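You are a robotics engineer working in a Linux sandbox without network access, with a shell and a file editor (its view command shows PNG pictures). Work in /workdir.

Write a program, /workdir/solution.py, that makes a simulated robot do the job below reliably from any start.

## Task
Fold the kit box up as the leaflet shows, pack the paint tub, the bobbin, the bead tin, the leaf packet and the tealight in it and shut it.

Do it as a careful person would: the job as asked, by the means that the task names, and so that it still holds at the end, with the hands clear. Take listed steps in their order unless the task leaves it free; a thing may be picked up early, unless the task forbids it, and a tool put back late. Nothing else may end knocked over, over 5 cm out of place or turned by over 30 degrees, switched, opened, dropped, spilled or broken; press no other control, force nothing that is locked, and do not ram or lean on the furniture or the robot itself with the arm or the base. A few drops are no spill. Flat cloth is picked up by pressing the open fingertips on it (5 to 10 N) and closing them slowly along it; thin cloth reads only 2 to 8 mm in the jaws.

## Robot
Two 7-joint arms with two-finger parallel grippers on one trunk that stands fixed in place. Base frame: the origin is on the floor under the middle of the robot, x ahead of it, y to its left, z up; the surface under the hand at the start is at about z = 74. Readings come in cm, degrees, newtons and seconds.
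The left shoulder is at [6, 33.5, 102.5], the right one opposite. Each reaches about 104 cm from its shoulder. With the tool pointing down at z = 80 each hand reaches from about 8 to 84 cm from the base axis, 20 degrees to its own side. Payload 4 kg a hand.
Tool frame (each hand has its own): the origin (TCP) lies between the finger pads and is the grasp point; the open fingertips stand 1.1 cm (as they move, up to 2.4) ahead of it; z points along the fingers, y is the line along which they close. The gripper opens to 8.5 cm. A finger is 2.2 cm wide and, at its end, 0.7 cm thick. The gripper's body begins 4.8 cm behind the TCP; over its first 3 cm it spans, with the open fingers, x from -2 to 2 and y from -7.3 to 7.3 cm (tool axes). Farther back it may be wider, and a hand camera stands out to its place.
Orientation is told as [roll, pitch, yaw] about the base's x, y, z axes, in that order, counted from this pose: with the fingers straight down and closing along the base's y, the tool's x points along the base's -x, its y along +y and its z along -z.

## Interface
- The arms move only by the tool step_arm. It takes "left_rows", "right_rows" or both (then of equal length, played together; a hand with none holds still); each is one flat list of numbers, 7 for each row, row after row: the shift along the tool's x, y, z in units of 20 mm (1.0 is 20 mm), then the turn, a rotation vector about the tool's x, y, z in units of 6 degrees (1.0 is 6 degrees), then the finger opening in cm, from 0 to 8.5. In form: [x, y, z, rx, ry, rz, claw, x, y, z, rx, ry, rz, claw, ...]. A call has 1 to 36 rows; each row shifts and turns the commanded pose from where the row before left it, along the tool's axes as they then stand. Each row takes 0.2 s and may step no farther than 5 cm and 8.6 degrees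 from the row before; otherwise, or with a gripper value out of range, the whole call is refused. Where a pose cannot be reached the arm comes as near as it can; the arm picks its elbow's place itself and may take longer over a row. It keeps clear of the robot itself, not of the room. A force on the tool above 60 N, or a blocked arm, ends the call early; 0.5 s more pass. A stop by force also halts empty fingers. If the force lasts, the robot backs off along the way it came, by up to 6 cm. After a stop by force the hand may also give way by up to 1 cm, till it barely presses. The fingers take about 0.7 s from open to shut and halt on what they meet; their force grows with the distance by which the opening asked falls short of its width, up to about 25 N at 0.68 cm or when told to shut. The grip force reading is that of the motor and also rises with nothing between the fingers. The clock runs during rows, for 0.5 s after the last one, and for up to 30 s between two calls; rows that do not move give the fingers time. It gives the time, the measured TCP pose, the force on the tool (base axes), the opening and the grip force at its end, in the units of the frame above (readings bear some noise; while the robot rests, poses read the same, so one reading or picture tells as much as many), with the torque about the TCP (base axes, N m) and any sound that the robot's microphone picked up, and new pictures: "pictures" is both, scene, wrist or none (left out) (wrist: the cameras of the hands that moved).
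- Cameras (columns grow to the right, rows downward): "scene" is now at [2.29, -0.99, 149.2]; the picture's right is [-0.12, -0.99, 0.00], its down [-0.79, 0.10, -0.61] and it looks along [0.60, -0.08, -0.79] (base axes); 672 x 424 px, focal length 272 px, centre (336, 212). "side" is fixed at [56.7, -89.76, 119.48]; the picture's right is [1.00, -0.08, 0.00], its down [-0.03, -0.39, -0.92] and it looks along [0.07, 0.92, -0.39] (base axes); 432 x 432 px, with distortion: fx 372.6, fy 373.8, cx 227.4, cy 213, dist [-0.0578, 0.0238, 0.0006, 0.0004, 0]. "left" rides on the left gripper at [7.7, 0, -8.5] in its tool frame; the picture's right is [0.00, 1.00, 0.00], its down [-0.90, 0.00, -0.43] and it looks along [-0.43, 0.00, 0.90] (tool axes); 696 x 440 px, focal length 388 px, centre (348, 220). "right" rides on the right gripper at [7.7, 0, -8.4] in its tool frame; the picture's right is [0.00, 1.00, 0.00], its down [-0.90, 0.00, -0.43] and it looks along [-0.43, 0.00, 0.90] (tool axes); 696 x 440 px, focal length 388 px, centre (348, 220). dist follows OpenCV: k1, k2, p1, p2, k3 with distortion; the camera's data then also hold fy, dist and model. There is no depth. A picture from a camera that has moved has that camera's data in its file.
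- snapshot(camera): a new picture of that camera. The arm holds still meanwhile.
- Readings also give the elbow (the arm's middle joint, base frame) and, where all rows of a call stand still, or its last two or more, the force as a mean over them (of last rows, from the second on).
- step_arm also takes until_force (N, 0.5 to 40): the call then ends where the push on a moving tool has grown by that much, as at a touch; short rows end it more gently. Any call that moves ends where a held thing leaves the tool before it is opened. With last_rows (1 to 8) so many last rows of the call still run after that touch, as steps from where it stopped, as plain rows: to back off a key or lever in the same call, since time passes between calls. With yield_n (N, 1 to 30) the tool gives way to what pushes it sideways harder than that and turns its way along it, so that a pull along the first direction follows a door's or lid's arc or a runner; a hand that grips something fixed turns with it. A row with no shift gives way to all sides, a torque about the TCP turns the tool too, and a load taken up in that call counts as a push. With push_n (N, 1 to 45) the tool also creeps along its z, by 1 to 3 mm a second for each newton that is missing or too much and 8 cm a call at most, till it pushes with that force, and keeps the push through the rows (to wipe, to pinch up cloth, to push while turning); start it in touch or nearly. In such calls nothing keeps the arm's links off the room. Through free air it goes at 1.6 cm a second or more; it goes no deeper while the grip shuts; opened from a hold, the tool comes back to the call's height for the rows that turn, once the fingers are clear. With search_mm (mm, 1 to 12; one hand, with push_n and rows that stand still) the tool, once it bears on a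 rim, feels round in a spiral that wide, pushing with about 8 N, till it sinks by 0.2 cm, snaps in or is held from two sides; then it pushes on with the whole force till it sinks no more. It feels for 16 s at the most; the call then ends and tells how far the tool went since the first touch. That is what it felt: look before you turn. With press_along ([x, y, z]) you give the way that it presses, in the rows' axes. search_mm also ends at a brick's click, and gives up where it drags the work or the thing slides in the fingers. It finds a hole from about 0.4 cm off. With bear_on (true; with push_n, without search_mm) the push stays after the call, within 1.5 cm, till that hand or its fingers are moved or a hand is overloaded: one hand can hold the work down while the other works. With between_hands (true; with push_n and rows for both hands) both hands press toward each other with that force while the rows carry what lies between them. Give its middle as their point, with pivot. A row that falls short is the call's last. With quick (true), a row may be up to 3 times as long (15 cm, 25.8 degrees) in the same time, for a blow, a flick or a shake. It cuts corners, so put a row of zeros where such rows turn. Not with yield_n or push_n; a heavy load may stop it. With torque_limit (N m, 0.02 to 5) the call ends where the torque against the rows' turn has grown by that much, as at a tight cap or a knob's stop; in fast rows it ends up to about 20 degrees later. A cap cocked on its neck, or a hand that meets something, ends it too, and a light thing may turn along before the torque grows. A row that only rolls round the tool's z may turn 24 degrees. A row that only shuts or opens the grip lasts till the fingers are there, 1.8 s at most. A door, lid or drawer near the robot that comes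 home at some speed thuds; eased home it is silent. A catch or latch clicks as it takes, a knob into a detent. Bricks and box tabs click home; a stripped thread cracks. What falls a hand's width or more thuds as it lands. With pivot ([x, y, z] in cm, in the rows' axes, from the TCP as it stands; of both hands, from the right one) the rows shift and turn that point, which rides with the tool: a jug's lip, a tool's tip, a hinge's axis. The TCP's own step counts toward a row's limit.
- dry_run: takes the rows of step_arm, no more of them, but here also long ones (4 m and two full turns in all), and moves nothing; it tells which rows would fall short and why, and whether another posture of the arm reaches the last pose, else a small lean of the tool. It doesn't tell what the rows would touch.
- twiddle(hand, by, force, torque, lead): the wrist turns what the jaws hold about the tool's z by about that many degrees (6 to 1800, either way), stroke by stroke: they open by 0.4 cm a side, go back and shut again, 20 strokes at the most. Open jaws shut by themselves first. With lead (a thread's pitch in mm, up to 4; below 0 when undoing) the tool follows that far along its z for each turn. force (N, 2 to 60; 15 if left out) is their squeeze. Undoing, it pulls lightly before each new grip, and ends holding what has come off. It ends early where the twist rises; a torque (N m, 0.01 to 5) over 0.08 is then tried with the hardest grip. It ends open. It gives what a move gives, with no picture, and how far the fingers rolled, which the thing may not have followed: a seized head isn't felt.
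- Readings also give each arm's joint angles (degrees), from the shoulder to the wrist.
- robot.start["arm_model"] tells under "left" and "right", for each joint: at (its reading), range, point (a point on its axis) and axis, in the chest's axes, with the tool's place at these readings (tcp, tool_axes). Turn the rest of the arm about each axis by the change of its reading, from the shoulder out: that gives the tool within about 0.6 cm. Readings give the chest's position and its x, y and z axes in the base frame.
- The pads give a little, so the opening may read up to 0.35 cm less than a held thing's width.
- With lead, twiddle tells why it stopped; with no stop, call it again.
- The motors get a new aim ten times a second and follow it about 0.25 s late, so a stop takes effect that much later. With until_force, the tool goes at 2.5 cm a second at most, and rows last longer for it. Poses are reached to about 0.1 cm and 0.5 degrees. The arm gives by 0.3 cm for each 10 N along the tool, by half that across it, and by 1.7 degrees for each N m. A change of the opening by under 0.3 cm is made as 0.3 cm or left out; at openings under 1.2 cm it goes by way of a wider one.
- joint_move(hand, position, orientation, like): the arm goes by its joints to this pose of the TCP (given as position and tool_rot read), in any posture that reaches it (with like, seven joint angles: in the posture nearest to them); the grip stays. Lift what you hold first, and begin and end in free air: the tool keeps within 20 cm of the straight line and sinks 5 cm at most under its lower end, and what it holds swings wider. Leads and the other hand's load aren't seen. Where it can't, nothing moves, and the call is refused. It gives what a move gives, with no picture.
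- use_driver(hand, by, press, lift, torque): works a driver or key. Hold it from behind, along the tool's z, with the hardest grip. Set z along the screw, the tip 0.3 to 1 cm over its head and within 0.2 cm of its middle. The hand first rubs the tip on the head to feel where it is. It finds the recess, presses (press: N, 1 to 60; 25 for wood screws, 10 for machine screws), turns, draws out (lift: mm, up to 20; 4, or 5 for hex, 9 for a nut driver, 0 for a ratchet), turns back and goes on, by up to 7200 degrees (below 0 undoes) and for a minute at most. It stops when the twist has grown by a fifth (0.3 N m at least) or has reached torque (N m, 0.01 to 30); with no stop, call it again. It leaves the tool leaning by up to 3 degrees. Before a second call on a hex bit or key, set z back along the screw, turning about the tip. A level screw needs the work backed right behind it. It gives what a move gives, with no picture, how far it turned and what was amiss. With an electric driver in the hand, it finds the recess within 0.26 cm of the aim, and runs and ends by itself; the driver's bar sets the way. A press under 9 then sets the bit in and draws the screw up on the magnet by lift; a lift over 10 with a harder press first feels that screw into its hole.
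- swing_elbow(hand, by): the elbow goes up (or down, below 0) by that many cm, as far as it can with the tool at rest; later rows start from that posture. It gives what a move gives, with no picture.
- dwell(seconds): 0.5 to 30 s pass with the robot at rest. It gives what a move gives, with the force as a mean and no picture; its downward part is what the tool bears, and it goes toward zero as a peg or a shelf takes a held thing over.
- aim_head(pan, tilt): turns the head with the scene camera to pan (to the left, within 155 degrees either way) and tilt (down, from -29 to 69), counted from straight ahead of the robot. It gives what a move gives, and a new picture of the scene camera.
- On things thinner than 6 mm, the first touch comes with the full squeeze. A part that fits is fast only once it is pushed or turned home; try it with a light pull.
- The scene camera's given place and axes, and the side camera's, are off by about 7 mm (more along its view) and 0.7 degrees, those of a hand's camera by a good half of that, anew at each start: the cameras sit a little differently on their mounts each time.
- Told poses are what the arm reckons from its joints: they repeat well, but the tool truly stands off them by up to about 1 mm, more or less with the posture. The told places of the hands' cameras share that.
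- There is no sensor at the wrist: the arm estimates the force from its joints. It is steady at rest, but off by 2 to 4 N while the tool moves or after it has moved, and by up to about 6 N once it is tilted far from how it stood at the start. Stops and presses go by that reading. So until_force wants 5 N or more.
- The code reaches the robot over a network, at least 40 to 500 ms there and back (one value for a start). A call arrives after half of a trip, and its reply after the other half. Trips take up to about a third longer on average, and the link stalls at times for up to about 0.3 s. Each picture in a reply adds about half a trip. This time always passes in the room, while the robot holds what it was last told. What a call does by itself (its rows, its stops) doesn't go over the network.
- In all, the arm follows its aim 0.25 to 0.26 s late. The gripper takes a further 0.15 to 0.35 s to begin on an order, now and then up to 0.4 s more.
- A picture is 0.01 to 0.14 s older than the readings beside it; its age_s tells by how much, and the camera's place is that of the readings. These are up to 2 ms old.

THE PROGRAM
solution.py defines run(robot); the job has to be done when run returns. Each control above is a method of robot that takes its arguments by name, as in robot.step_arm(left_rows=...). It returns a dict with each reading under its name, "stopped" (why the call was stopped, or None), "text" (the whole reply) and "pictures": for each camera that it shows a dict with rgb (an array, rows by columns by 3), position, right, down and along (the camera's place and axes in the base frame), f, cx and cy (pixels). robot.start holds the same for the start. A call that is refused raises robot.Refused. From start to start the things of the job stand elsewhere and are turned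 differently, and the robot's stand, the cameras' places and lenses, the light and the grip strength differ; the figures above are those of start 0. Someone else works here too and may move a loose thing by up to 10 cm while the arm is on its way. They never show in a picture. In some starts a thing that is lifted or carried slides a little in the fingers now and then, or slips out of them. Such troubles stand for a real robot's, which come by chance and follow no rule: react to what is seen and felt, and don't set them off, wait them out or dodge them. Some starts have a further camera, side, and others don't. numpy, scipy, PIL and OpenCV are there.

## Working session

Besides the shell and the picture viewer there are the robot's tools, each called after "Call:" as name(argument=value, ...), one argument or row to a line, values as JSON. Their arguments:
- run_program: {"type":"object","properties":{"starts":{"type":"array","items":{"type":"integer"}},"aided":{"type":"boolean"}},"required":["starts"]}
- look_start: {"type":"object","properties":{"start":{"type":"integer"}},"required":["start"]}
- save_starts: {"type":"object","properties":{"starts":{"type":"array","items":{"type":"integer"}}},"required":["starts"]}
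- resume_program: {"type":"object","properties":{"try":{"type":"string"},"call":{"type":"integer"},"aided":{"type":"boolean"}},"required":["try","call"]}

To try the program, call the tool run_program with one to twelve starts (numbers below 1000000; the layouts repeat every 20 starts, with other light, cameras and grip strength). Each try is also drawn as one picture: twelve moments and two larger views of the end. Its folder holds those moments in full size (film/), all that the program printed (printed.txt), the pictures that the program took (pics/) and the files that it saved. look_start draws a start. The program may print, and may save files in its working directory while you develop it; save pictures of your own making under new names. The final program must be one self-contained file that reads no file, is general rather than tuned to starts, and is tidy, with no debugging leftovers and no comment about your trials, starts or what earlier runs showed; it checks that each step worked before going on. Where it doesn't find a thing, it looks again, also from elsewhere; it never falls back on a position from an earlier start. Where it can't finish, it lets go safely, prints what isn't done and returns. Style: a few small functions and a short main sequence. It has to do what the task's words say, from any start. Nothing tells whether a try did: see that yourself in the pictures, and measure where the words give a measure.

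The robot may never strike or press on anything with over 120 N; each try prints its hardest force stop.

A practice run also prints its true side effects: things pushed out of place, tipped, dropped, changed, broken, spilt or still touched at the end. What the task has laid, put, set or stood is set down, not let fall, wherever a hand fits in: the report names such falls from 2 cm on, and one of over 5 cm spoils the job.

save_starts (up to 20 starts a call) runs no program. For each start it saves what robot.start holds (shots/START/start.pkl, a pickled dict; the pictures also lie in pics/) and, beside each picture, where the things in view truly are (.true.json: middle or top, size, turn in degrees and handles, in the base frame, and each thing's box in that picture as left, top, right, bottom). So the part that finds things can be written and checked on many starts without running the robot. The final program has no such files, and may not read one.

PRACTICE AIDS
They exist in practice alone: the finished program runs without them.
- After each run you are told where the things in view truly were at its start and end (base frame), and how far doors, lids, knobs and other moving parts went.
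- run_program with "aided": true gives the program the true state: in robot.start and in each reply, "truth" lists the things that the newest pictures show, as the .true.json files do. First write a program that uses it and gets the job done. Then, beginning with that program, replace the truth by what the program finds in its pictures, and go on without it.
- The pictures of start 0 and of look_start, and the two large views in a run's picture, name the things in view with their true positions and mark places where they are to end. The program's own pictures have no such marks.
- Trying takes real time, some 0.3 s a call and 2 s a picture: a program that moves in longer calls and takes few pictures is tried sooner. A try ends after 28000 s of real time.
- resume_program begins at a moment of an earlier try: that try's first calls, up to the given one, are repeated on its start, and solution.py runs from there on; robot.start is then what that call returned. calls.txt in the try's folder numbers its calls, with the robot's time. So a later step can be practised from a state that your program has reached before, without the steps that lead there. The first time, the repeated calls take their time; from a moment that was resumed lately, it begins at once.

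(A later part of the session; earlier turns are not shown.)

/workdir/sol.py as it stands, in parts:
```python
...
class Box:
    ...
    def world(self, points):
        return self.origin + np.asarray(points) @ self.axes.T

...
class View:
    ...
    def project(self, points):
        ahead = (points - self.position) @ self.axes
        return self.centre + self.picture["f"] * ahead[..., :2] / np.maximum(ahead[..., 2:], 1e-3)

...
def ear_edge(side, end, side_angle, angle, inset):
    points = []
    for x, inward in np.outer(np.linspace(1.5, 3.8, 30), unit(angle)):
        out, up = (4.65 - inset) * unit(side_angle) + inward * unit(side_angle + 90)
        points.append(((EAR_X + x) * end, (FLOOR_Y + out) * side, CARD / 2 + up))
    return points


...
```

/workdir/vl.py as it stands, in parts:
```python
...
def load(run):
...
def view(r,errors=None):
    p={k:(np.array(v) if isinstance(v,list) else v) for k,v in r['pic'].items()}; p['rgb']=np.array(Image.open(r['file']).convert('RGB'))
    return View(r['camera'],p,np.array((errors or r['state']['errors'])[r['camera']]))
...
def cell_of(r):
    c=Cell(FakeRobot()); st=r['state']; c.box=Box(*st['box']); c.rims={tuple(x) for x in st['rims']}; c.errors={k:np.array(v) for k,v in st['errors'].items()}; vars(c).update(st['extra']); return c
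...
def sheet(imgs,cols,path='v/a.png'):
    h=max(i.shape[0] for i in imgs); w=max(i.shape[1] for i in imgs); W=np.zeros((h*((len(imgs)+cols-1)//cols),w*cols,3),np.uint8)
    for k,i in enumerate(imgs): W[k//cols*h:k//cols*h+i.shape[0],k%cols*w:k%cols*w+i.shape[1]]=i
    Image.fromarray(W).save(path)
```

```bash
cd /workdir; echo ------; cat vl.py; echo ------; cat dev.py; echo -----; cat mkd.py; echo ----; cat lg.sh; ls x
```

```text
------
import json,glob,numpy as np,cv2
from PIL import Image
import sol
from sol import *
np.set_printoptions(precision=2,suppress=True,linewidth=200)
def load(run):
    d=__import__('rd').rdir(run); out=[]
    rec=[json.loads(l) for l in open(d+'/views.jsonl')]
    fs=sorted(f for f in glob.glob(d+'/pics/*.png'))
    metas=[]
    for f in fs:
        try: metas.append((f,json.load(open(f[:-4]+'.json'))))
        except Exception: pass
    used=set()
    for r in rec:
        c=[f for f,m in metas if f.endswith(r['camera']+'.png') and f not in used and '/000_' not in f and np.allclose(m['position'],r['pic']['position'],atol=0.02) and abs(m.get('age_s',0)-r['pic']['age_s'])<1e-6]
        if not c: continue
        used.add(c[0]); r['file']=c[0]; out.append(r)
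    return out
def view(r,errors=None):
    p={k:(np.array(v) if isinstance(v,list) else v) for k,v in r['pic'].items()}; p['rgb']=np.array(Image.open(r['file']).convert('RGB'))
    return View(r['camera'],p,np.array((errors or r['state']['errors'])[r['camera']]))
def tbox(r,table=74.0):
    q=[t for t in r['truth'] if t['name']=='kit box']
    return Box(q[0]['centre'][0],q[0]['centre'][1],q[0]['yaw']+90,table) if q else None
class FakeRobot:
    def __init__(s):
        import pickle; s.start=pickle.load(open('shots/9/start.pkl','rb'))
def cell_of(r):
    c=Cell(FakeRobot()); st=r['state']; c.box=Box(*st['box']); c.rims={tuple(x) for x in st['rims']}; c.errors={k:np.array(v) for k,v in st['errors'].items()}; vars(c).update(st['extra']); return c
def ortho(v,box,z,xr=(-20,32),yr=(-17,17),s=20):
    X,Y=np.meshgrid(np.arange(xr[0],xr[1],1/s),np.arange(yr[1],yr[0],-1/s))
    return v.sample(v.rgb,box.world(np.dstack([X,Y,np.full_like(X,z)])),0)
def sheet(imgs,cols,path='v/a.png'):
    h=max(i.shape[0] for i in imgs); w=max(i.shape[1] for i in imgs); W=np.zeros((h*((len(imgs)+cols-1)//cols),w*cols,3),np.uint8)
    for k,i in enumerate(imgs): W[k//cols*h:k//cols*h+i.shape[0],k%cols*w:k%cols*w+i.shape[1]]=i
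    Image.fromarray(W).save(path)
------


# ================================================================ development wrapper
import json, sys
SHORT = {'left side': 'LS', 'right side': 'RS', 'left front ear': 'LFE', 'right front ear': 'RFE', 'left back ear': 'LBE',
         'right back ear': 'RBE', 'front wall': 'FW', 'wall top': 'WT', 'inner wall': 'IW', 'back wall': 'BW', 'lid': 'LID',
         'left lid wing': 'LW', 'right lid wing': 'RW', 'lid flap': 'FL'}


def log(*a):
    with open('log.txt', 'a') as f:
        print(*a, file=f)


def fmt(v, n=2):
    return ','.join(f'{c:.{n}f}' for c in v)


class Spy:
    def __init__(s, robot):
        s.r, s.start, s.Refused, s.n, s.cell, s.ang, s.T = robot, robot.start, robot.Refused, CONF.get('call', 0), None, {}, {}
        s.lastbox, s.held = '', {}

    def __getattr__(s, name):
        def call(**k):
            if name == 'step_arm' and CONF.get('pics'):
                f = sys._getframe(1)
                while f and f.f_code.co_name not in CONF['pics']: f = f.f_back
                if f: k['pictures'] = 'both'
            try:
                o = getattr(s.r, name)(**k)
            except s.r.Refused as e:
                log('REFUSED', name, e); raise
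            s.n += 1
            s.note(name, k, o)
            return o
        return call

    def note(s, name, k, o):
        f, chain = sys._getframe(2), []
        while f:
            if f.f_code.co_name not in ('call', 'move', '<listcomp>', 'run', '<module>', '__enter__', '__exit__', 'look', '<genexpr>') and f.f_code.co_filename == log.__code__.co_filename:
                chain.append(f'{f.f_code.co_name}:{f.f_lineno}' if not chain or len(chain) < 2 else f.f_code.co_name)
            f = f.f_back
        t = o.get('truth', [])
        t = t if isinstance(t, list) else t['things']
        s.T.update({q['name']: q for q in t})
        d = {SHORT[q['name'][8:]]: q['now'] for q in t if 'now' in q}
        ch = [n for n in SHORT.values() if n in d and abs(d[n] - s.ang.get(n, 0)) > CONF.get("eps", 0.9)]
        s.ang.update({n: d[n] for n in ch})
        box, b, h, h2 = s.cell.box, '', '', ''
        for q in t:
            if q['name'] == 'kit box':
                b = f"box({fmt(box.local(q['centre'])[:2])}) y{q['yaw'] + 90 - box.yaw:.1f}" + (f" tilt{q['tilt']}" if q['tilt'] else '')
        if b == s.lastbox: b = ''
        elif b: s.lastbox = b
        for hand in (s.cell.left, s.cell.right):
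            if hand.name + '_rows' in k:
                R = Rotation.from_euler('xyz', o[hand.name + '_tool_rot'], degrees=True).as_matrix() @ DOWN
                p, g = np.array(o[hand.name + '_position']), o[hand.name + '_grip_width']
                h += f" {hand.name[0].upper()}({fmt(box.local(p + R[:, 2] * tip_length(g)))})"
                if np.linalg.norm(p - hand.tcp) > 0.25: h += f" e({fmt(p - hand.tcp, 1)})"
                h += f" F({fmt(o[hand.name + '_contact_force'], 0)})" + (f" g{g}" if g > 0.01 else '') + (f" f{o[hand.name + '_finger_force']:.1f}" if g > 0.3 and o[hand.name + '_finger_force'] > 0.25 else '')
                if CONF.get('joints'): h += f" J({fmt(o[hand.name + '_joint angles'], 0)})"
            elif name == 'step_arm':
                F = o[hand.name + '_contact_force']
                if np.linalg.norm(F) > 8 or s.held.get(hand.name): h2 = f" o({fmt(F, 0)})"
                s.held[hand.name] = np.linalg.norm(F) > 8
        h += h2
        ex = [l[:160] for l in o['text'].split('\n') if l and not l.startswith(('t:', 'left_', 'right_', 'chest', 'head', 'truth', 'right joints', 'left joints', 'stopped'))]
        log(f"#{s.n} {o.get('t', 0):.0f}s [{'<'.join(chain[:3])}]{h or ' ' + k.get('camera', name)} | {' '.join(f'{n}={d[n]:.0f}' for n in ch)} {b} {(o.get('stopped') or '')[:60]} {ex or ''}")
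        if 'camera' in k and CONF.get('dump'):
            pic = o['pictures'][k['camera']]
            meta = {key: np.asarray(v).tolist() for key, v in pic.items() if key != 'rgb'}
            with open('views.jsonl', 'a') as f:
                print(json.dumps(dict(call=s.n, camera=k['camera'], chain=chain, pic=meta, truth=t, state=state_of(s.cell))), file=f)


def state_of(cell):
    b = cell.box
    extra = {k: v for k, v in vars(cell).items() if isinstance(v, (int, float, str))}
    return dict(box=[float(v) for v in (b.x, b.y, b.yaw, b.table)], rims=sorted(cell.rims), extra=extra,
                errors={k: v.tolist() for k, v in cell.errors.items()},
                hands=[[float(h.yaw), float(h.gap)] for h in (cell.left, cell.right)])


def mark(cell, name):
    with open('state.jsonl', 'a') as f:
        print(json.dumps(dict(step=name, call=cell.robot.n, **state_of(cell))), file=f)
    log(f'==== {name} (after call {cell.robot.n})', ' '.join(f'{k}={v:.0f}' for k, v in cell.robot.ang.items() if abs(v) > 0.5))


def run(robot):
    spy = Spy(robot)
    cell = spy.cell = Cell(spy)
    steps = STEPS
    if 'state' in CONF:
        st = CONF['state']
        cell.box, cell.rims = Box(*st['box']), {tuple(r) for r in st['rims']}
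        cell.errors = {k: np.array(v) for k, v in st['errors'].items()}
        vars(cell).update(st['extra'])
        for h, (yaw, gap) in zip((cell.left, cell.right), st['hands']):
            h.yaw, h.gap = yaw, gap
        steps = steps[[f.__name__ for f in steps].index(st['step']):]
    if 'TEST' in globals():
        steps = TEST
    for step in steps:
        mark(cell, step.__name__)
        if step.__name__ == CONF.get('until'):
            return
        try:
            step(cell)
        except (Trouble, robot.Refused) as trouble:
            log('TROUBLE', trouble); print('TROUBLE', step.__name__, trouble)
            spy.snapshot(camera='scene')
            let_go(cell)
            mark(cell, 'trouble')
            return
    mark(cell, 'done')


def _noting(name):
    inner = getattr(Cell, name)
    def wrap(self, *a, **k):
        out = inner(self, *a, **k)
        log('SEEN', name, getattr(a[1], 'func', a[1]).__qualname__, out)
        return out
    setattr(Cell, name, wrap)


_noting('edge_angle')
-----
#!/usr/bin/env python3
"""mkd.py [from=RUN[.START]:STEP|CALL] [until=STEP] [test=FILE] [dump=0] [pics=f,g] -> solution.py = sol.py + dev.py (+ test file defining TEST)"""
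import sys, json, glob, rd
a = dict(x.split('=') for x in sys.argv[1:]); conf = dict(dump=int(a.get('dump', 1)))
if 'pics' in a: conf['pics'] = a['pics'].split(',')
if 'eps' in a: conf['eps'] = float(a['eps'])
if 'joints' in a: conf['joints'] = 1
if 'until' in a: conf['until'] = a['until']
if 'from' in a:
    run, step = a['from'].split(':'); d = rd.rdir(run)
    marks = list(map(json.loads, open(d + '/state.jsonl')))
    if step.isdigit():
        n = int(step)
        c = [dict(v['state'], call=v['call']) for v in map(json.loads, open(d + '/views.jsonl'))] + marks
        st = dict(max((s for s in c if s['call'] <= n), key=lambda s: s['call']), call=n, step=[m for m in marks if m['call'] <= n][-1]['step'])
    else:
        st = [s for s in marks if s['step'] == step][0]
    conf.update(state=st, call=st['call']); print('resume', d.split('/')[1], 'call', st['call'])
src = open('sol.py').read() + open('dev.py').read() + (open(a['test']).read() if 'test' in a else '') + f'\nCONF = {conf!r}\n'
open('solution.py', 'w').write(src); compile(src, 'solution.py', 'exec')
----
#!/bin/bash
# lg.sh [run[.start]] [grep pattern] [width] : the log without the lines that tell nothing new
if [ -z "$1" ]; then d=$(ls -d runs/*|tail -1); else d=$(python3 -c "import rd;print(rd.rdir('$1'))"); fi
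sed "s/\['taken'\]//; s/stopped in row \([0-9]*\) ([a-z]* hand): the force on the tool.*/STOP\1/; s/  */ /g; s/:[0-9]*<\([a-z_]*:[0-9]*\)<[a-z_]*/<\1/" $d/log.txt | grep -vE '(scene|left|right) \| *$' | grep -vE '\[(reach|release|park).*\| *$' | grep -E "${2:-.}" | cut -c1-${3:-170}; echo $d $(tail -1 $d/calls.txt) $(date +%T)
g1.py
g2.py
g3.py
p1.py
p2.py
p3.py
p4.py
p5.py
p6.py
p7.py
p8.py
v1.py
v2.py
v3.py
v4.py
v5.py
v6.py
v7.py
v8.py
```

```bash
cd /workdir && cat x/v3.py; ./lg.sh 76.20 'SEEN|TROUBLE|====' ; ./lg.sh 76.22 . 200 | tail -45
```

```text
import sys; sys.path.insert(0,'.')
from vl import *
def ea(view, box, edge, low, high):
    angles = np.arange(low, high)
    face, cut = (view.sample(view.teal, box.world(np.array([edge(a, inset) for a in angles]))) for inset in (0.8, 0))
    s=np.nan_to_num(face - cut).mean(1)
    return int(angles[s.argmax()]), round(float(s.max()),2)
ims=[]
for run in ('71.1','71.5','71.12','71.10'):
  for r in load(run):
    ch=' '.join(r['chain']); v=None
    if 'track' in ch: continue
    if 'tray_tilt' in ch:
        v=view(r); box=cell_of(r).box; tb=[t for t in r['truth'] if t['name']=='kit box']
        out=[ea(v,box,lambda a,inset: about_back_crease(np.array([(x,-y,4.97-inset) for x in np.linspace(x0,x1,40)]),a),0,90) for y in (9.53,9.75) for x0,x1 in ((-5,5),(-5,-1))]
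        print(run,r['call'],out,tb and tb[0]['tilt'])
    if 'lid_angle' in ch:
        v=view(r); box=cell_of(r).box
        print(run,'lid',ea(v,box,lambda bend,inset:[np.insert(lid_point(90, bend, r), 1, inset - 9.2) for r in np.linspace(10, 12.5, 30)],60,100))
    if 'angle:' in ch and 'fold_lid' in ch and abs(r['pic']['position'][1]-cell_of(r).box.y)<9:
        v=view(r); print(run,'flap',ea(v,cell_of(r).box,Panel("f", (25.4, 0), (1, 0), 4.0, 0).edge,0,130))
    if v is not None and run in('71.1','71.5'): ims.append(cv2.resize(v.rgb,(522,330)))
sheet(ims,3)
==== survey (after call 0) 
==== fold_sides (after call 28) 
SEEN edge_angle Panel.edge 86
SEEN edge_angle Panel.edge 87
==== fold_ears (after call 76) RS=86 RFE=-18 RBE=-18 LS=84 LFE=-12 LBE=-12
SEEN edge_angle Panel.edge 85
SEEN edge_angle ear_edge 92
SEEN edge_angle ear_edge 91
SEEN edge_angle Panel.edge 86
SEEN edge_angle ear_edge -40
SEEN edge_angle ear_edge 88
SEEN edge_angle Panel.edge 86
SEEN edge_angle ear_edge -40
SEEN edge_angle ear_edge 88
SEEN edge_angle Panel.edge 87
SEEN edge_angle ear_edge -40
SEEN edge_angle ear_edge 87
TROUBLE the right ears would not stay in
==== trouble (after call 161) RS=86 RFE=96 RBE=90 LS=85 LFE=89 LBE=90
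runs/076_start20 161 379.9 s step_arm 13:44:45
#328 697s [touch<carry:889] L(2.99,29.60,1.74) F(-1,0,1) g6.8 | 
#329 699s [grip<clasp:866] L(2.99,29.60,1.30) F(-1,0,2) g4.61 f18.4 | 
#330 700s [carry:893<pack_goods:910] L(3.00,29.72,6.87) F(-1,1,-0) g4.61 f18.5 | 
#331 702s [carry:893<pack_goods:910] L(3.06,17.00,6.89) F(1,1,-1) g4.61 f18.8 | 
#332 705s [carry:893<pack_goods:910] L(2.94,3.69,6.93) F(-1,-1,-1) g4.61 f18.5 | 
#333 708s [touch<carry:896] L(2.96,3.64,0.70) F(-0,0,0) g4.61 f18.4 | 
#334 709s [grip<carry:897] L(2.97,3.64,0.84) F(-0,0,1) g5.27 | 
#335 712s [pack_goods:911] L(2.96,3.74,10.98) F(0,-2,1) g5.27 | 
#340 718s [carry:888<pack_goods:910] L(-4.47,34.51,3.63) F(-1,-1,-1) g5.89 | 
#341 719s [touch<carry:889] L(-4.37,34.61,1.62) F(1,-1,0) g5.89 | 
#342 721s [grip<clasp:866] L(-4.36,34.58,1.26) F(1,-1,0) g3.6 f0.9 | 
#343 722s [carry:893<pack_goods:910] L(-4.53,34.57,6.78) F(-1,-0,1) g3.6 f0.7 | 
#344 725s [carry:893<pack_goods:910] L(-1.88,16.94,6.78) F(-1,-1,-0) g3.6 f0.4 | 
#345 728s [carry:893<pack_goods:910] L(-1.93,0.02,6.69) F(-0,-1,0) g3.6 f1.0 | 
#346 731s [touch<carry:896] L(-1.95,-0.00,0.62) F(0,-1,0) g3.6 f1.0 | 
#347 732s [grip<carry:897] L(-1.95,-0.01,0.70) F(0,-1,0) g4.19 | 
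#348 735s [pack_goods:911] L(-1.89,0.03,11.10) F(1,-1,-0) g4.19 | 
#353 741s [carry:888<pack_goods:910] L(-4.57,24.20,3.52) F(0,-2,0) g5.99 | 
#354 742s [touch<carry:889] L(-4.51,24.25,1.60) F(1,-1,-1) g5.99 | 
#355 744s [grip<clasp:866] L(-4.51,24.24,1.20) F(0,-1,-1) g3.76 f2.4 | 
#356 745s [carry:893<pack_goods:910] L(-4.67,24.33,6.69) F(-1,-1,-1) g3.76 f2.0 | 
#357 747s [carry:893<pack_goods:910] L(-0.63,17.00,6.81) F(-1,0,-0) g3.76 f1.8 | 
#358 750s [carry:893<pack_goods:910] L(-0.68,-6.19,6.77) F(-1,-1,-0) g3.76 f1.7 | 
#359 754s [touch<carry:896] L(-0.58,-6.09,0.60) F(-1,-0,-0) g3.76 f2.0 | 
#360 755s [grip<carry:897] L(-0.61,-6.08,0.66) F(-1,-0,-0) g4.45 | 
#361 757s [pack_goods:911] L(-0.72,-6.01,11.09) F(-0,-2,1) g4.45 | 
==== shut_box (after call 374) RS=89 RFE=90 RBE=88 LS=88 LFE=90 LBE=88 FW=90 WT=84 IW=96 BW=36 FL=57 RW=89 LW=88
#379 772s [reach<held_down:417] L(-7.52,8.22,6.13) F(-1,-1,1) | box(-0.01,-0.01) y-0.2 
#380 774s [press<held_down:418] L(-7.30,8.27,5.31) e(0.3,-0.2,-0.6) F(-2,2,22) | LFE=91 RFE=91 FW=90 box(0.09,-0.11) y-0.2 
#384 778s [reach<tuck_flap:940] R(25.32,-14.01,4.79) F(2,-1,0) o(-2,1,22) | IW=95 box(0.09,-0.05) y-0.1 
#385 780s [tuck_flap:941<shut_box:969] R(25.35,-0.01,4.78) F(2,2,1) o(-2,1,22) | 
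#386 788s [tuck_flap:942<shut_box:969] R(4.70,1.09,15.84) e(6.2,-3.4,4.8) F(4,-1,3) o(-2,1,22) | LID=18 
#387 792s [tuck_flap:942<shut_box:969] R(-1.49,4.53,11.09) F(2,0,3) o(-2,1,22) | LBE=90 LID=59 
#388 795s [tuck_flap:944<shut_box:969] R(-7.92,4.52,10.07) F(2,1,2) o(-2,1,22) | LID=62 FL=58 
#389 798s [tuck_flap:945<shut_box:969] R(-5.89,4.57,7.83) F(-3,0,4) o(-2,1,22) | LID=72 FL=112 
#390 799s [tuck_flap:946<shut_box:969] R(-5.95,4.55,6.64) F(-1,2,4) o(-2,1,22) | 
#391 800s [tuck_flap:948<shut_box:969] R(-6.33,4.53,5.66) F(-0,2,3) o(-2,1,22) | LID=76 FL=108 
#392 802s [tuck_flap:950<shut_box:969] R(-7.62,4.56,5.69) F(1,3,1) o(-2,1,22) | FL=87 
#393 804s [reach<tuck_flap:951] R(-8.48,4.48,12.98) F(2,0,-0) o(-2,1,22) | LBE=89 FL=63 
#394 805s [release<held_down:426] L(-7.52,8.41,10.26) e(-0.2,0.1,-1.0) F(-1,-1,0) | LFE=90 RFE=90 FW=89 
#396 809s [reach:197<shut_box:971] R(-3.44,-0.00,7.98) F(-1,0,-0) o(-0,-1,-0) | LID=40 
#397 812s [touch:189<shut_box:972] R(-3.59,0.02,5.06) F(1,1,1) | RBE=89 
SEEN edge_angle lid_angle.<locals>.edge 90
==== done (after call 401) RS=89 RFE=90 RBE=89 LS=88 LFE=90 LBE=89 FW=89 WT=84 IW=95 BW=36 LID=40 FL=63 RW=89 LW=88
runs/076_start22 401 826.2 s snapshot 13:44:45
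```

```bash
cd /workdir && for s in 23 35 36 37 38; do ./lg.sh 76.$s 'tuck_flap|shut_box:97' 170; done; for s in 1 4; do ./lg.sh 72.$s 'tuck_flap' 170; done
cat > x/v9.py <<'E'
import sys; sys.path.insert(0,'.')
from vl import *
ims=[]
for r in load('76.20'):
    ch=' '.join(r['chain'])
    if 'fold_ear_pair' in ch and 'track' not in ch and r['camera']=='right':
        v=view(r); box=cell_of(r).box; im=v.rgb.copy()
        for end in (-1,1):
            for inset,c in ((0,(255,0,0)),(0.8,(255,255,0))):
                for p in v.project(box.world(np.array(ear_edge(-1,end,86,92,inset))))[::5]: cv2.circle(im,tuple(int(a) for a in p),1,c,-1)
        ims.append(im); print(r['call'],ch,r['file'])
sheet(ims[:2],2)
E
python3 x/v9.py
```

```text
#404 786s [reach<tuck_flap:940] R(25.24,-14.01,4.82) F(0,-1,1) o(2,0,22) | IW=97 box(0.30,-0.20) y0.6 
#405 788s [tuck_flap:941<shut_box:969] R(25.40,-0.04,4.75) F(-1,-1,-1) o(1,0,22) | 
#406 796s [tuck_flap:942<shut_box:969] R(5.48,0.71,16.15) e(6.9,-3.9,5.1) F(2,-2,0) o(1,0,22) | LID=15 
#407 799s [tuck_flap:942<shut_box:969] R(-1.56,4.48,11.10) F(2,-1,2) o(1,0,22) | LID=59 
#408 802s [tuck_flap:944<shut_box:969] R(-7.85,4.46,10.16) F(0,-0,1) o(1,0,22) | LID=62 
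#409 804s [tuck_flap:945<shut_box:969] R(-5.90,4.54,7.79) F(-5,-0,2) o(1,0,22) | LID=72 FL=106 
#410 806s [tuck_flap:946<shut_box:969] R(-6.13,4.52,6.59) e(-0.3,0.0,-0.0) F(-6,-1,4) o(1,0,22) | LID=76 FL=108 
#411 807s [tuck_flap:948<shut_box:969] R(-6.48,4.53,5.55) F(-3,-1,3) o(1,0,22) | LID=80 FL=103 
#412 809s [tuck_flap:950<shut_box:969] R(-7.61,4.51,5.71) F(1,0,-0) o(1,0,22) | FL=93 
#417 818s [touch:189<shut_box:972] R(-3.49,-0.06,5.11) F(-1,0,4) | LID=93 FL=87 
runs/076_start23 421 831.2 s snapshot 13:44:53
#391 712s [reach<tuck_flap:940] R(25.27,-13.98,4.71) F(-0,-0,-1) o(-2,3,22) | box(0.01,-0.01) y1.4 
#392 714s [tuck_flap:941<shut_box:969] R(25.34,-0.03,4.79) F(-0,0,-2) o(-2,3,22) | WT=84 
#393 723s [tuck_flap:942<shut_box:969] R(4.77,1.03,15.86) e(6.2,-3.6,4.8) F(2,1,-1) o(-1,2,22) | IW=94 LID=18 box(0.01,-0.01) y0.4 
#394 726s [tuck_flap:942<shut_box:969] R(-1.46,4.56,11.23) F(2,1,-0) o(-1,2,22) | LBE=90 LID=58 
#395 729s [tuck_flap:944<shut_box:969] R(-7.86,4.46,10.04) F(-1,-0,-2) o(-1,2,22) | LID=63 
#396 731s [tuck_flap:945<shut_box:969] R(-6.10,4.48,7.83) e(-0.3,-0.0,0.0) F(-6,-0,2) o(-1,2,21) | LID=73 FL=108 
#397 732s [tuck_flap:946<shut_box:969] R(-6.35,4.52,6.61) e(-0.5,0.0,0.0) F(-10,1,3) o(-1,2,21) | LID=77 box(0.11,-0.01) y1.4 
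#398 734s [tuck_flap:948<shut_box:969] R(-6.68,4.51,5.62) e(-0.3,0.0,0.0) F(-6,2,-1) o(-1,2,22) | LID=81 FL=103 
#399 735s [tuck_flap:950<shut_box:969] R(-7.66,4.53,5.65) F(0,1,-2) o(-1,2,22) | FL=94 
#400 737s [reach<tuck_flap:951] R(-8.49,4.40,13.04) F(0,-0,-1) o(-1,2,22) | WT=85 
#404 744s [touch:189<shut_box:972] R(-3.57,0.07,5.21) F(-1,-1,0) | LID=92 FL=87 
runs/076_start35 408 756.7 s snapshot 13:44:53
#393 729s [reach<tuck_flap:940] R(25.29,-13.97,4.81) F(-1,-2,1) o(-0,5,21) | box(0.06,-0.11) y1.1 
#394 731s [tuck_flap:941<shut_box:969] R(25.34,-0.02,4.81) F(-0,-2,-1) o(-0,4,21) | WT=85 
#395 739s [tuck_flap:942<shut_box:969] R(4.71,1.02,15.79) e(6.2,-3.5,4.8) F(4,-3,0) o(-0,5,22) | IW=94 LID=18 
#396 742s [tuck_flap:942<shut_box:969] R(-1.55,4.50,10.99) F(1,-2,1) o(-0,5,21) | LBE=90 LID=59 
#397 745s [tuck_flap:944<shut_box:969] R(-7.72,4.51,10.07) F(1,-2,2) o(-0,4,21) | LID=64 
#398 747s [tuck_flap:945<shut_box:969] R(-6.16,4.53,7.77) e(-0.3,0.0,-0.0) F(-5,-1,3) o(-0,4,21) | LID=74 FL=109 
#399 748s [tuck_flap:946<shut_box:969] R(-6.43,4.50,6.59) e(-0.6,0.0,-0.0) F(-7,-1,5) o(0,2,20) | LID=79 FL=106 box(0.16,-0.11) y1.1 
#400 750s [tuck_flap:948<shut_box:969] R(-6.69,4.49,5.66) e(-0.3,-0.0,0.1) F(-3,0,3) o(-0,3,22) | LID=82 FL=101 
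#401 751s [tuck_flap:950<shut_box:969] R(-7.71,4.53,5.71) F(3,-0,0) o(-1,3,23) | FL=93 
#406 760s [touch:189<shut_box:972] R(-3.47,-0.00,5.18) F(0,0,4) | LID=92 FL=87 
runs/076_start36 410 773.2 s snapshot 13:44:53
#379 736s [reach<tuck_flap:940] R(25.30,-14.00,4.85) F(0,-0,2) o(-1,3,22) | box(0.23,-0.06) y-0.1 
#380 738s [tuck_flap:941<shut_box:969] R(25.28,0.04,4.84) F(-1,1,1) o(-1,3,22) | 
#381 746s [tuck_flap:942<shut_box:969] R(4.77,1.10,15.85) e(6.2,-3.4,4.8) F(1,0,2) o(-1,3,22) | WT=84 LID=19 
#382 749s [tuck_flap:942<shut_box:969] R(-1.44,4.56,11.07) F(-1,1,2) o(-1,3,22) | LBE=90 LID=59 
#383 752s [tuck_flap:944<shut_box:969] R(-7.81,4.43,10.04) F(-0,-1,2) o(-1,3,22) | LID=63 
#384 754s [tuck_flap:945<shut_box:969] R(-6.04,4.58,7.80) e(-0.2,0.1,-0.0) F(-4,-3,3) o(-1,3,22) | LID=72 FL=103 
#385 755s [tuck_flap:946<shut_box:969] R(-6.07,4.62,6.64) F(-4,0,3) o(-1,3,22) | LID=76 FL=108 
#386 757s [tuck_flap:948<shut_box:969] R(-6.51,4.62,5.58) F(-3,1,3) o(-1,3,22) | LID=80 FL=102 
#387 758s [tuck_flap:950<shut_box:969] R(-7.68,4.59,5.71) F(-0,-1,-1) o(-1,3,22) | FL=94 
#388 760s [reach<tuck_flap:951] R(-8.51,4.47,13.03) F(0,-1,0) o(-1,3,22) | IW=94 
#392 768s [touch:189<shut_box:972] R(-3.57,0.01,5.19) F(-1,0,2) | LID=93 RW=89 FL=87 
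runs/076_start37 396 780.8 s snapshot 13:44:53
#385 892s [reach<tuck_flap:940] R(25.19,-14.07,4.69) F(-2,-1,-3) o(-1,5,21) | WT=85 IW=94 box(0.16,-0.01) y-0.2 
#386 894s [tuck_flap:941<shut_box:969] R(25.21,-0.10,4.61) F(-3,-2,-3) o(-0,4,21) | 
#387 902s [tuck_flap:942<shut_box:969] R(4.68,1.06,15.82) e(6.2,-3.4,4.8) F(-1,-2,-2) o(-0,4,21) | LID=19 box(0.16,-0.11) y-0.2 
#388 906s [tuck_flap:942<shut_box:969] R(-1.54,4.51,11.02) F(-1,-2,-2) o(-0,4,22) | LID=59 
#389 908s [tuck_flap:944<shut_box:969] R(-7.84,4.51,10.15) F(-2,-2,-0) o(-0,4,21) | LID=62 
#390 911s [tuck_flap:945<shut_box:969] R(-5.95,4.50,7.83) F(-7,-3,1) o(-0,4,21) | LID=72 FL=107 
#391 913s [tuck_flap:946<shut_box:969] R(-6.21,4.48,6.60) e(-0.3,-0.0,0.0) F(-7,-1,1) o(-0,4,21) | LID=77 
#392 914s [tuck_flap:948<shut_box:969] R(-6.54,4.49,5.53) F(-6,-1,-1) o(-0,4,21) | LID=81 FL=103 
#393 917s [tuck_flap:950<shut_box:969] R(-7.68,4.46,5.64) F(-2,-2,-2) o(-1,4,22) | FL=93 
#394 919s [reach<tuck_flap:951] R(-8.46,4.45,13.04) F(1,-0,-1) o(-1,4,22) | LFE=90 
#397 925s [reach:197<shut_box:971] R(-3.53,-0.08,7.99) F(-1,-1,-2) o(2,0,-2) | RW=89 
#398 928s [touch:189<shut_box:972] R(-3.53,0.06,5.17) F(-1,0,-1) | LID=92 LW=89 FL=87 
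runs/076_start38 402 942.7 s snapshot 13:44:53
#372 801s [reach<tuck_flap:905] R(25.26,-14.05,4.75) F(-1,2,-2) o(-3,4,22) | box(0.04,0.01) y0.5 
#373 803s [tuck_flap:906<shut_box:934] R(25.40,-0.10,4.83) F(-0,1,-1) o(-3,2,21) | 
#374 810s [tuck_flap:907<shut_box:934] R(4.67,1.11,15.81) e(6.1,-3.4,4.8) F(2,1,-1) o(-3,2,22) | LID=19 
#375 814s [tuck_flap:907<shut_box:934] R(-1.50,4.60,11.05) F(2,1,-0) o(-3,2,22) | LBE=90 LID=59 
#376 817s [tuck_flap:909<shut_box:934] R(-7.79,4.43,10.01) F(-0,1,0) o(-3,2,22) | LID=63 FL=60 
#377 820s [tuck_flap:910<shut_box:934] R(-6.07,4.48,7.70) e(-0.3,-0.0,-0.1) F(-5,2,1) o(-3,2,21) | LID=74 FL=110 
#378 822s [tuck_flap:911<shut_box:934] R(-6.28,4.47,6.49) e(-0.4,-0.0,-0.1) F(-8,1,2) o(-0,3,21) | WT=85 IW=94 LID=78 FL=106 box(0.24,0.02) y1.5 
#379 823s [tuck_flap:913<shut_box:934] R(-6.58,4.48,5.48) F(-4,2,1) o(-0,3,20) | LID=82 FL=102 
#380 825s [tuck_flap:915<shut_box:934] R(-7.63,4.46,5.58) F(0,2,-1) o(-0,3,21) | FL=93 box(0.34,0.02) y1.5 
runs/072_start1 389 848.7 s snapshot 13:44:53
#374 853s [reach<tuck_flap:905] R(25.27,-14.11,4.70) F(-0,-1,2) o(-1,2,21) | WT=85 IW=94 box(0.10,-0.12) y-0.0 
#375 855s [tuck_flap:906<shut_box:934] R(25.45,0.02,4.90) F(-1,-1,2) o(-1,2,21) | 
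#376 863s [tuck_flap:907<shut_box:934] R(4.70,1.11,15.70) e(6.2,-3.4,4.7) F(2,-2,1) o(-1,2,22) | LID=19 
#377 866s [tuck_flap:907<shut_box:934] R(-1.53,4.60,10.98) F(-0,-2,3) o(-1,2,21) | LBE=90 LID=59 
#378 869s [tuck_flap:909<shut_box:934] R(-7.91,4.50,10.08) F(-0,0,3) o(-1,2,21) | LID=63 
#379 872s [tuck_flap:910<shut_box:934] R(-5.95,4.46,7.81) F(-6,-1,4) o(-1,2,21) | LID=72 FL=109 
#380 874s [tuck_flap:911<shut_box:934] R(-6.31,4.47,6.59) e(-0.4,-0.0,-0.0) F(-10,-1,5) o(-1,2,21) | LID=77 FL=107 
#381 875s [tuck_flap:913<shut_box:934] R(-6.60,4.47,5.62) F(-6,1,4) o(-1,2,21) | LID=81 FL=103 
#382 877s [tuck_flap:915<shut_box:934] R(-7.61,4.46,5.65) F(0,0,1) o(-1,2,21) | LFE=90 RFE=90 FW=90 FL=93 
runs/072_start4 391 901.7 s snapshot 13:44:53
117 edge_angle:364 wrap:1133 angle fold_ear_pair fold_ears runs/076_start20/pics/143_right.png
118 edge_angle:364 wrap:1133 fold_ear_pair fold_ears runs/076_start20/pics/144_right.png
122 edge_angle:364 wrap:1133 fold_ear_pair fold_ears runs/076_start20/pics/148_right.png
126 edge_angle:364 wrap:1133 fold_ear_pair fold_ears runs/076_start20/pics/152_right.png
133 edge_angle:364 wrap:1133 angle fold_ear_pair fold_ears runs/076_start20/pics/160_right.png
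134 edge_angle:364 wrap:1133 fold_ear_pair fold_ears runs/076_start20/pics/162_right.png
138 edge_angle:364 wrap:1133 fold_ear_pair fold_ears runs/076_start20/pics/166_right.png
142 edge_angle:364 wrap:1133 fold_ear_pair fold_ears runs/076_start20/pics/170_right.png
149 edge_angle:364 wrap:1133 angle fold_ear_pair fold_ears runs/076_start20/pics/178_right.png
150 edge_angle:364 wrap:1133 fold_ear_pair fold_ears runs/076_start20/pics/179_right.png
154 edge_angle:364 wrap:1133 fold_ear_pair fold_ears runs/076_start20/pics/183_right.png
158 edge_angle:364 wrap:1133 fold_ear_pair fold_ears runs/076_start20/pics/187_right.png
```

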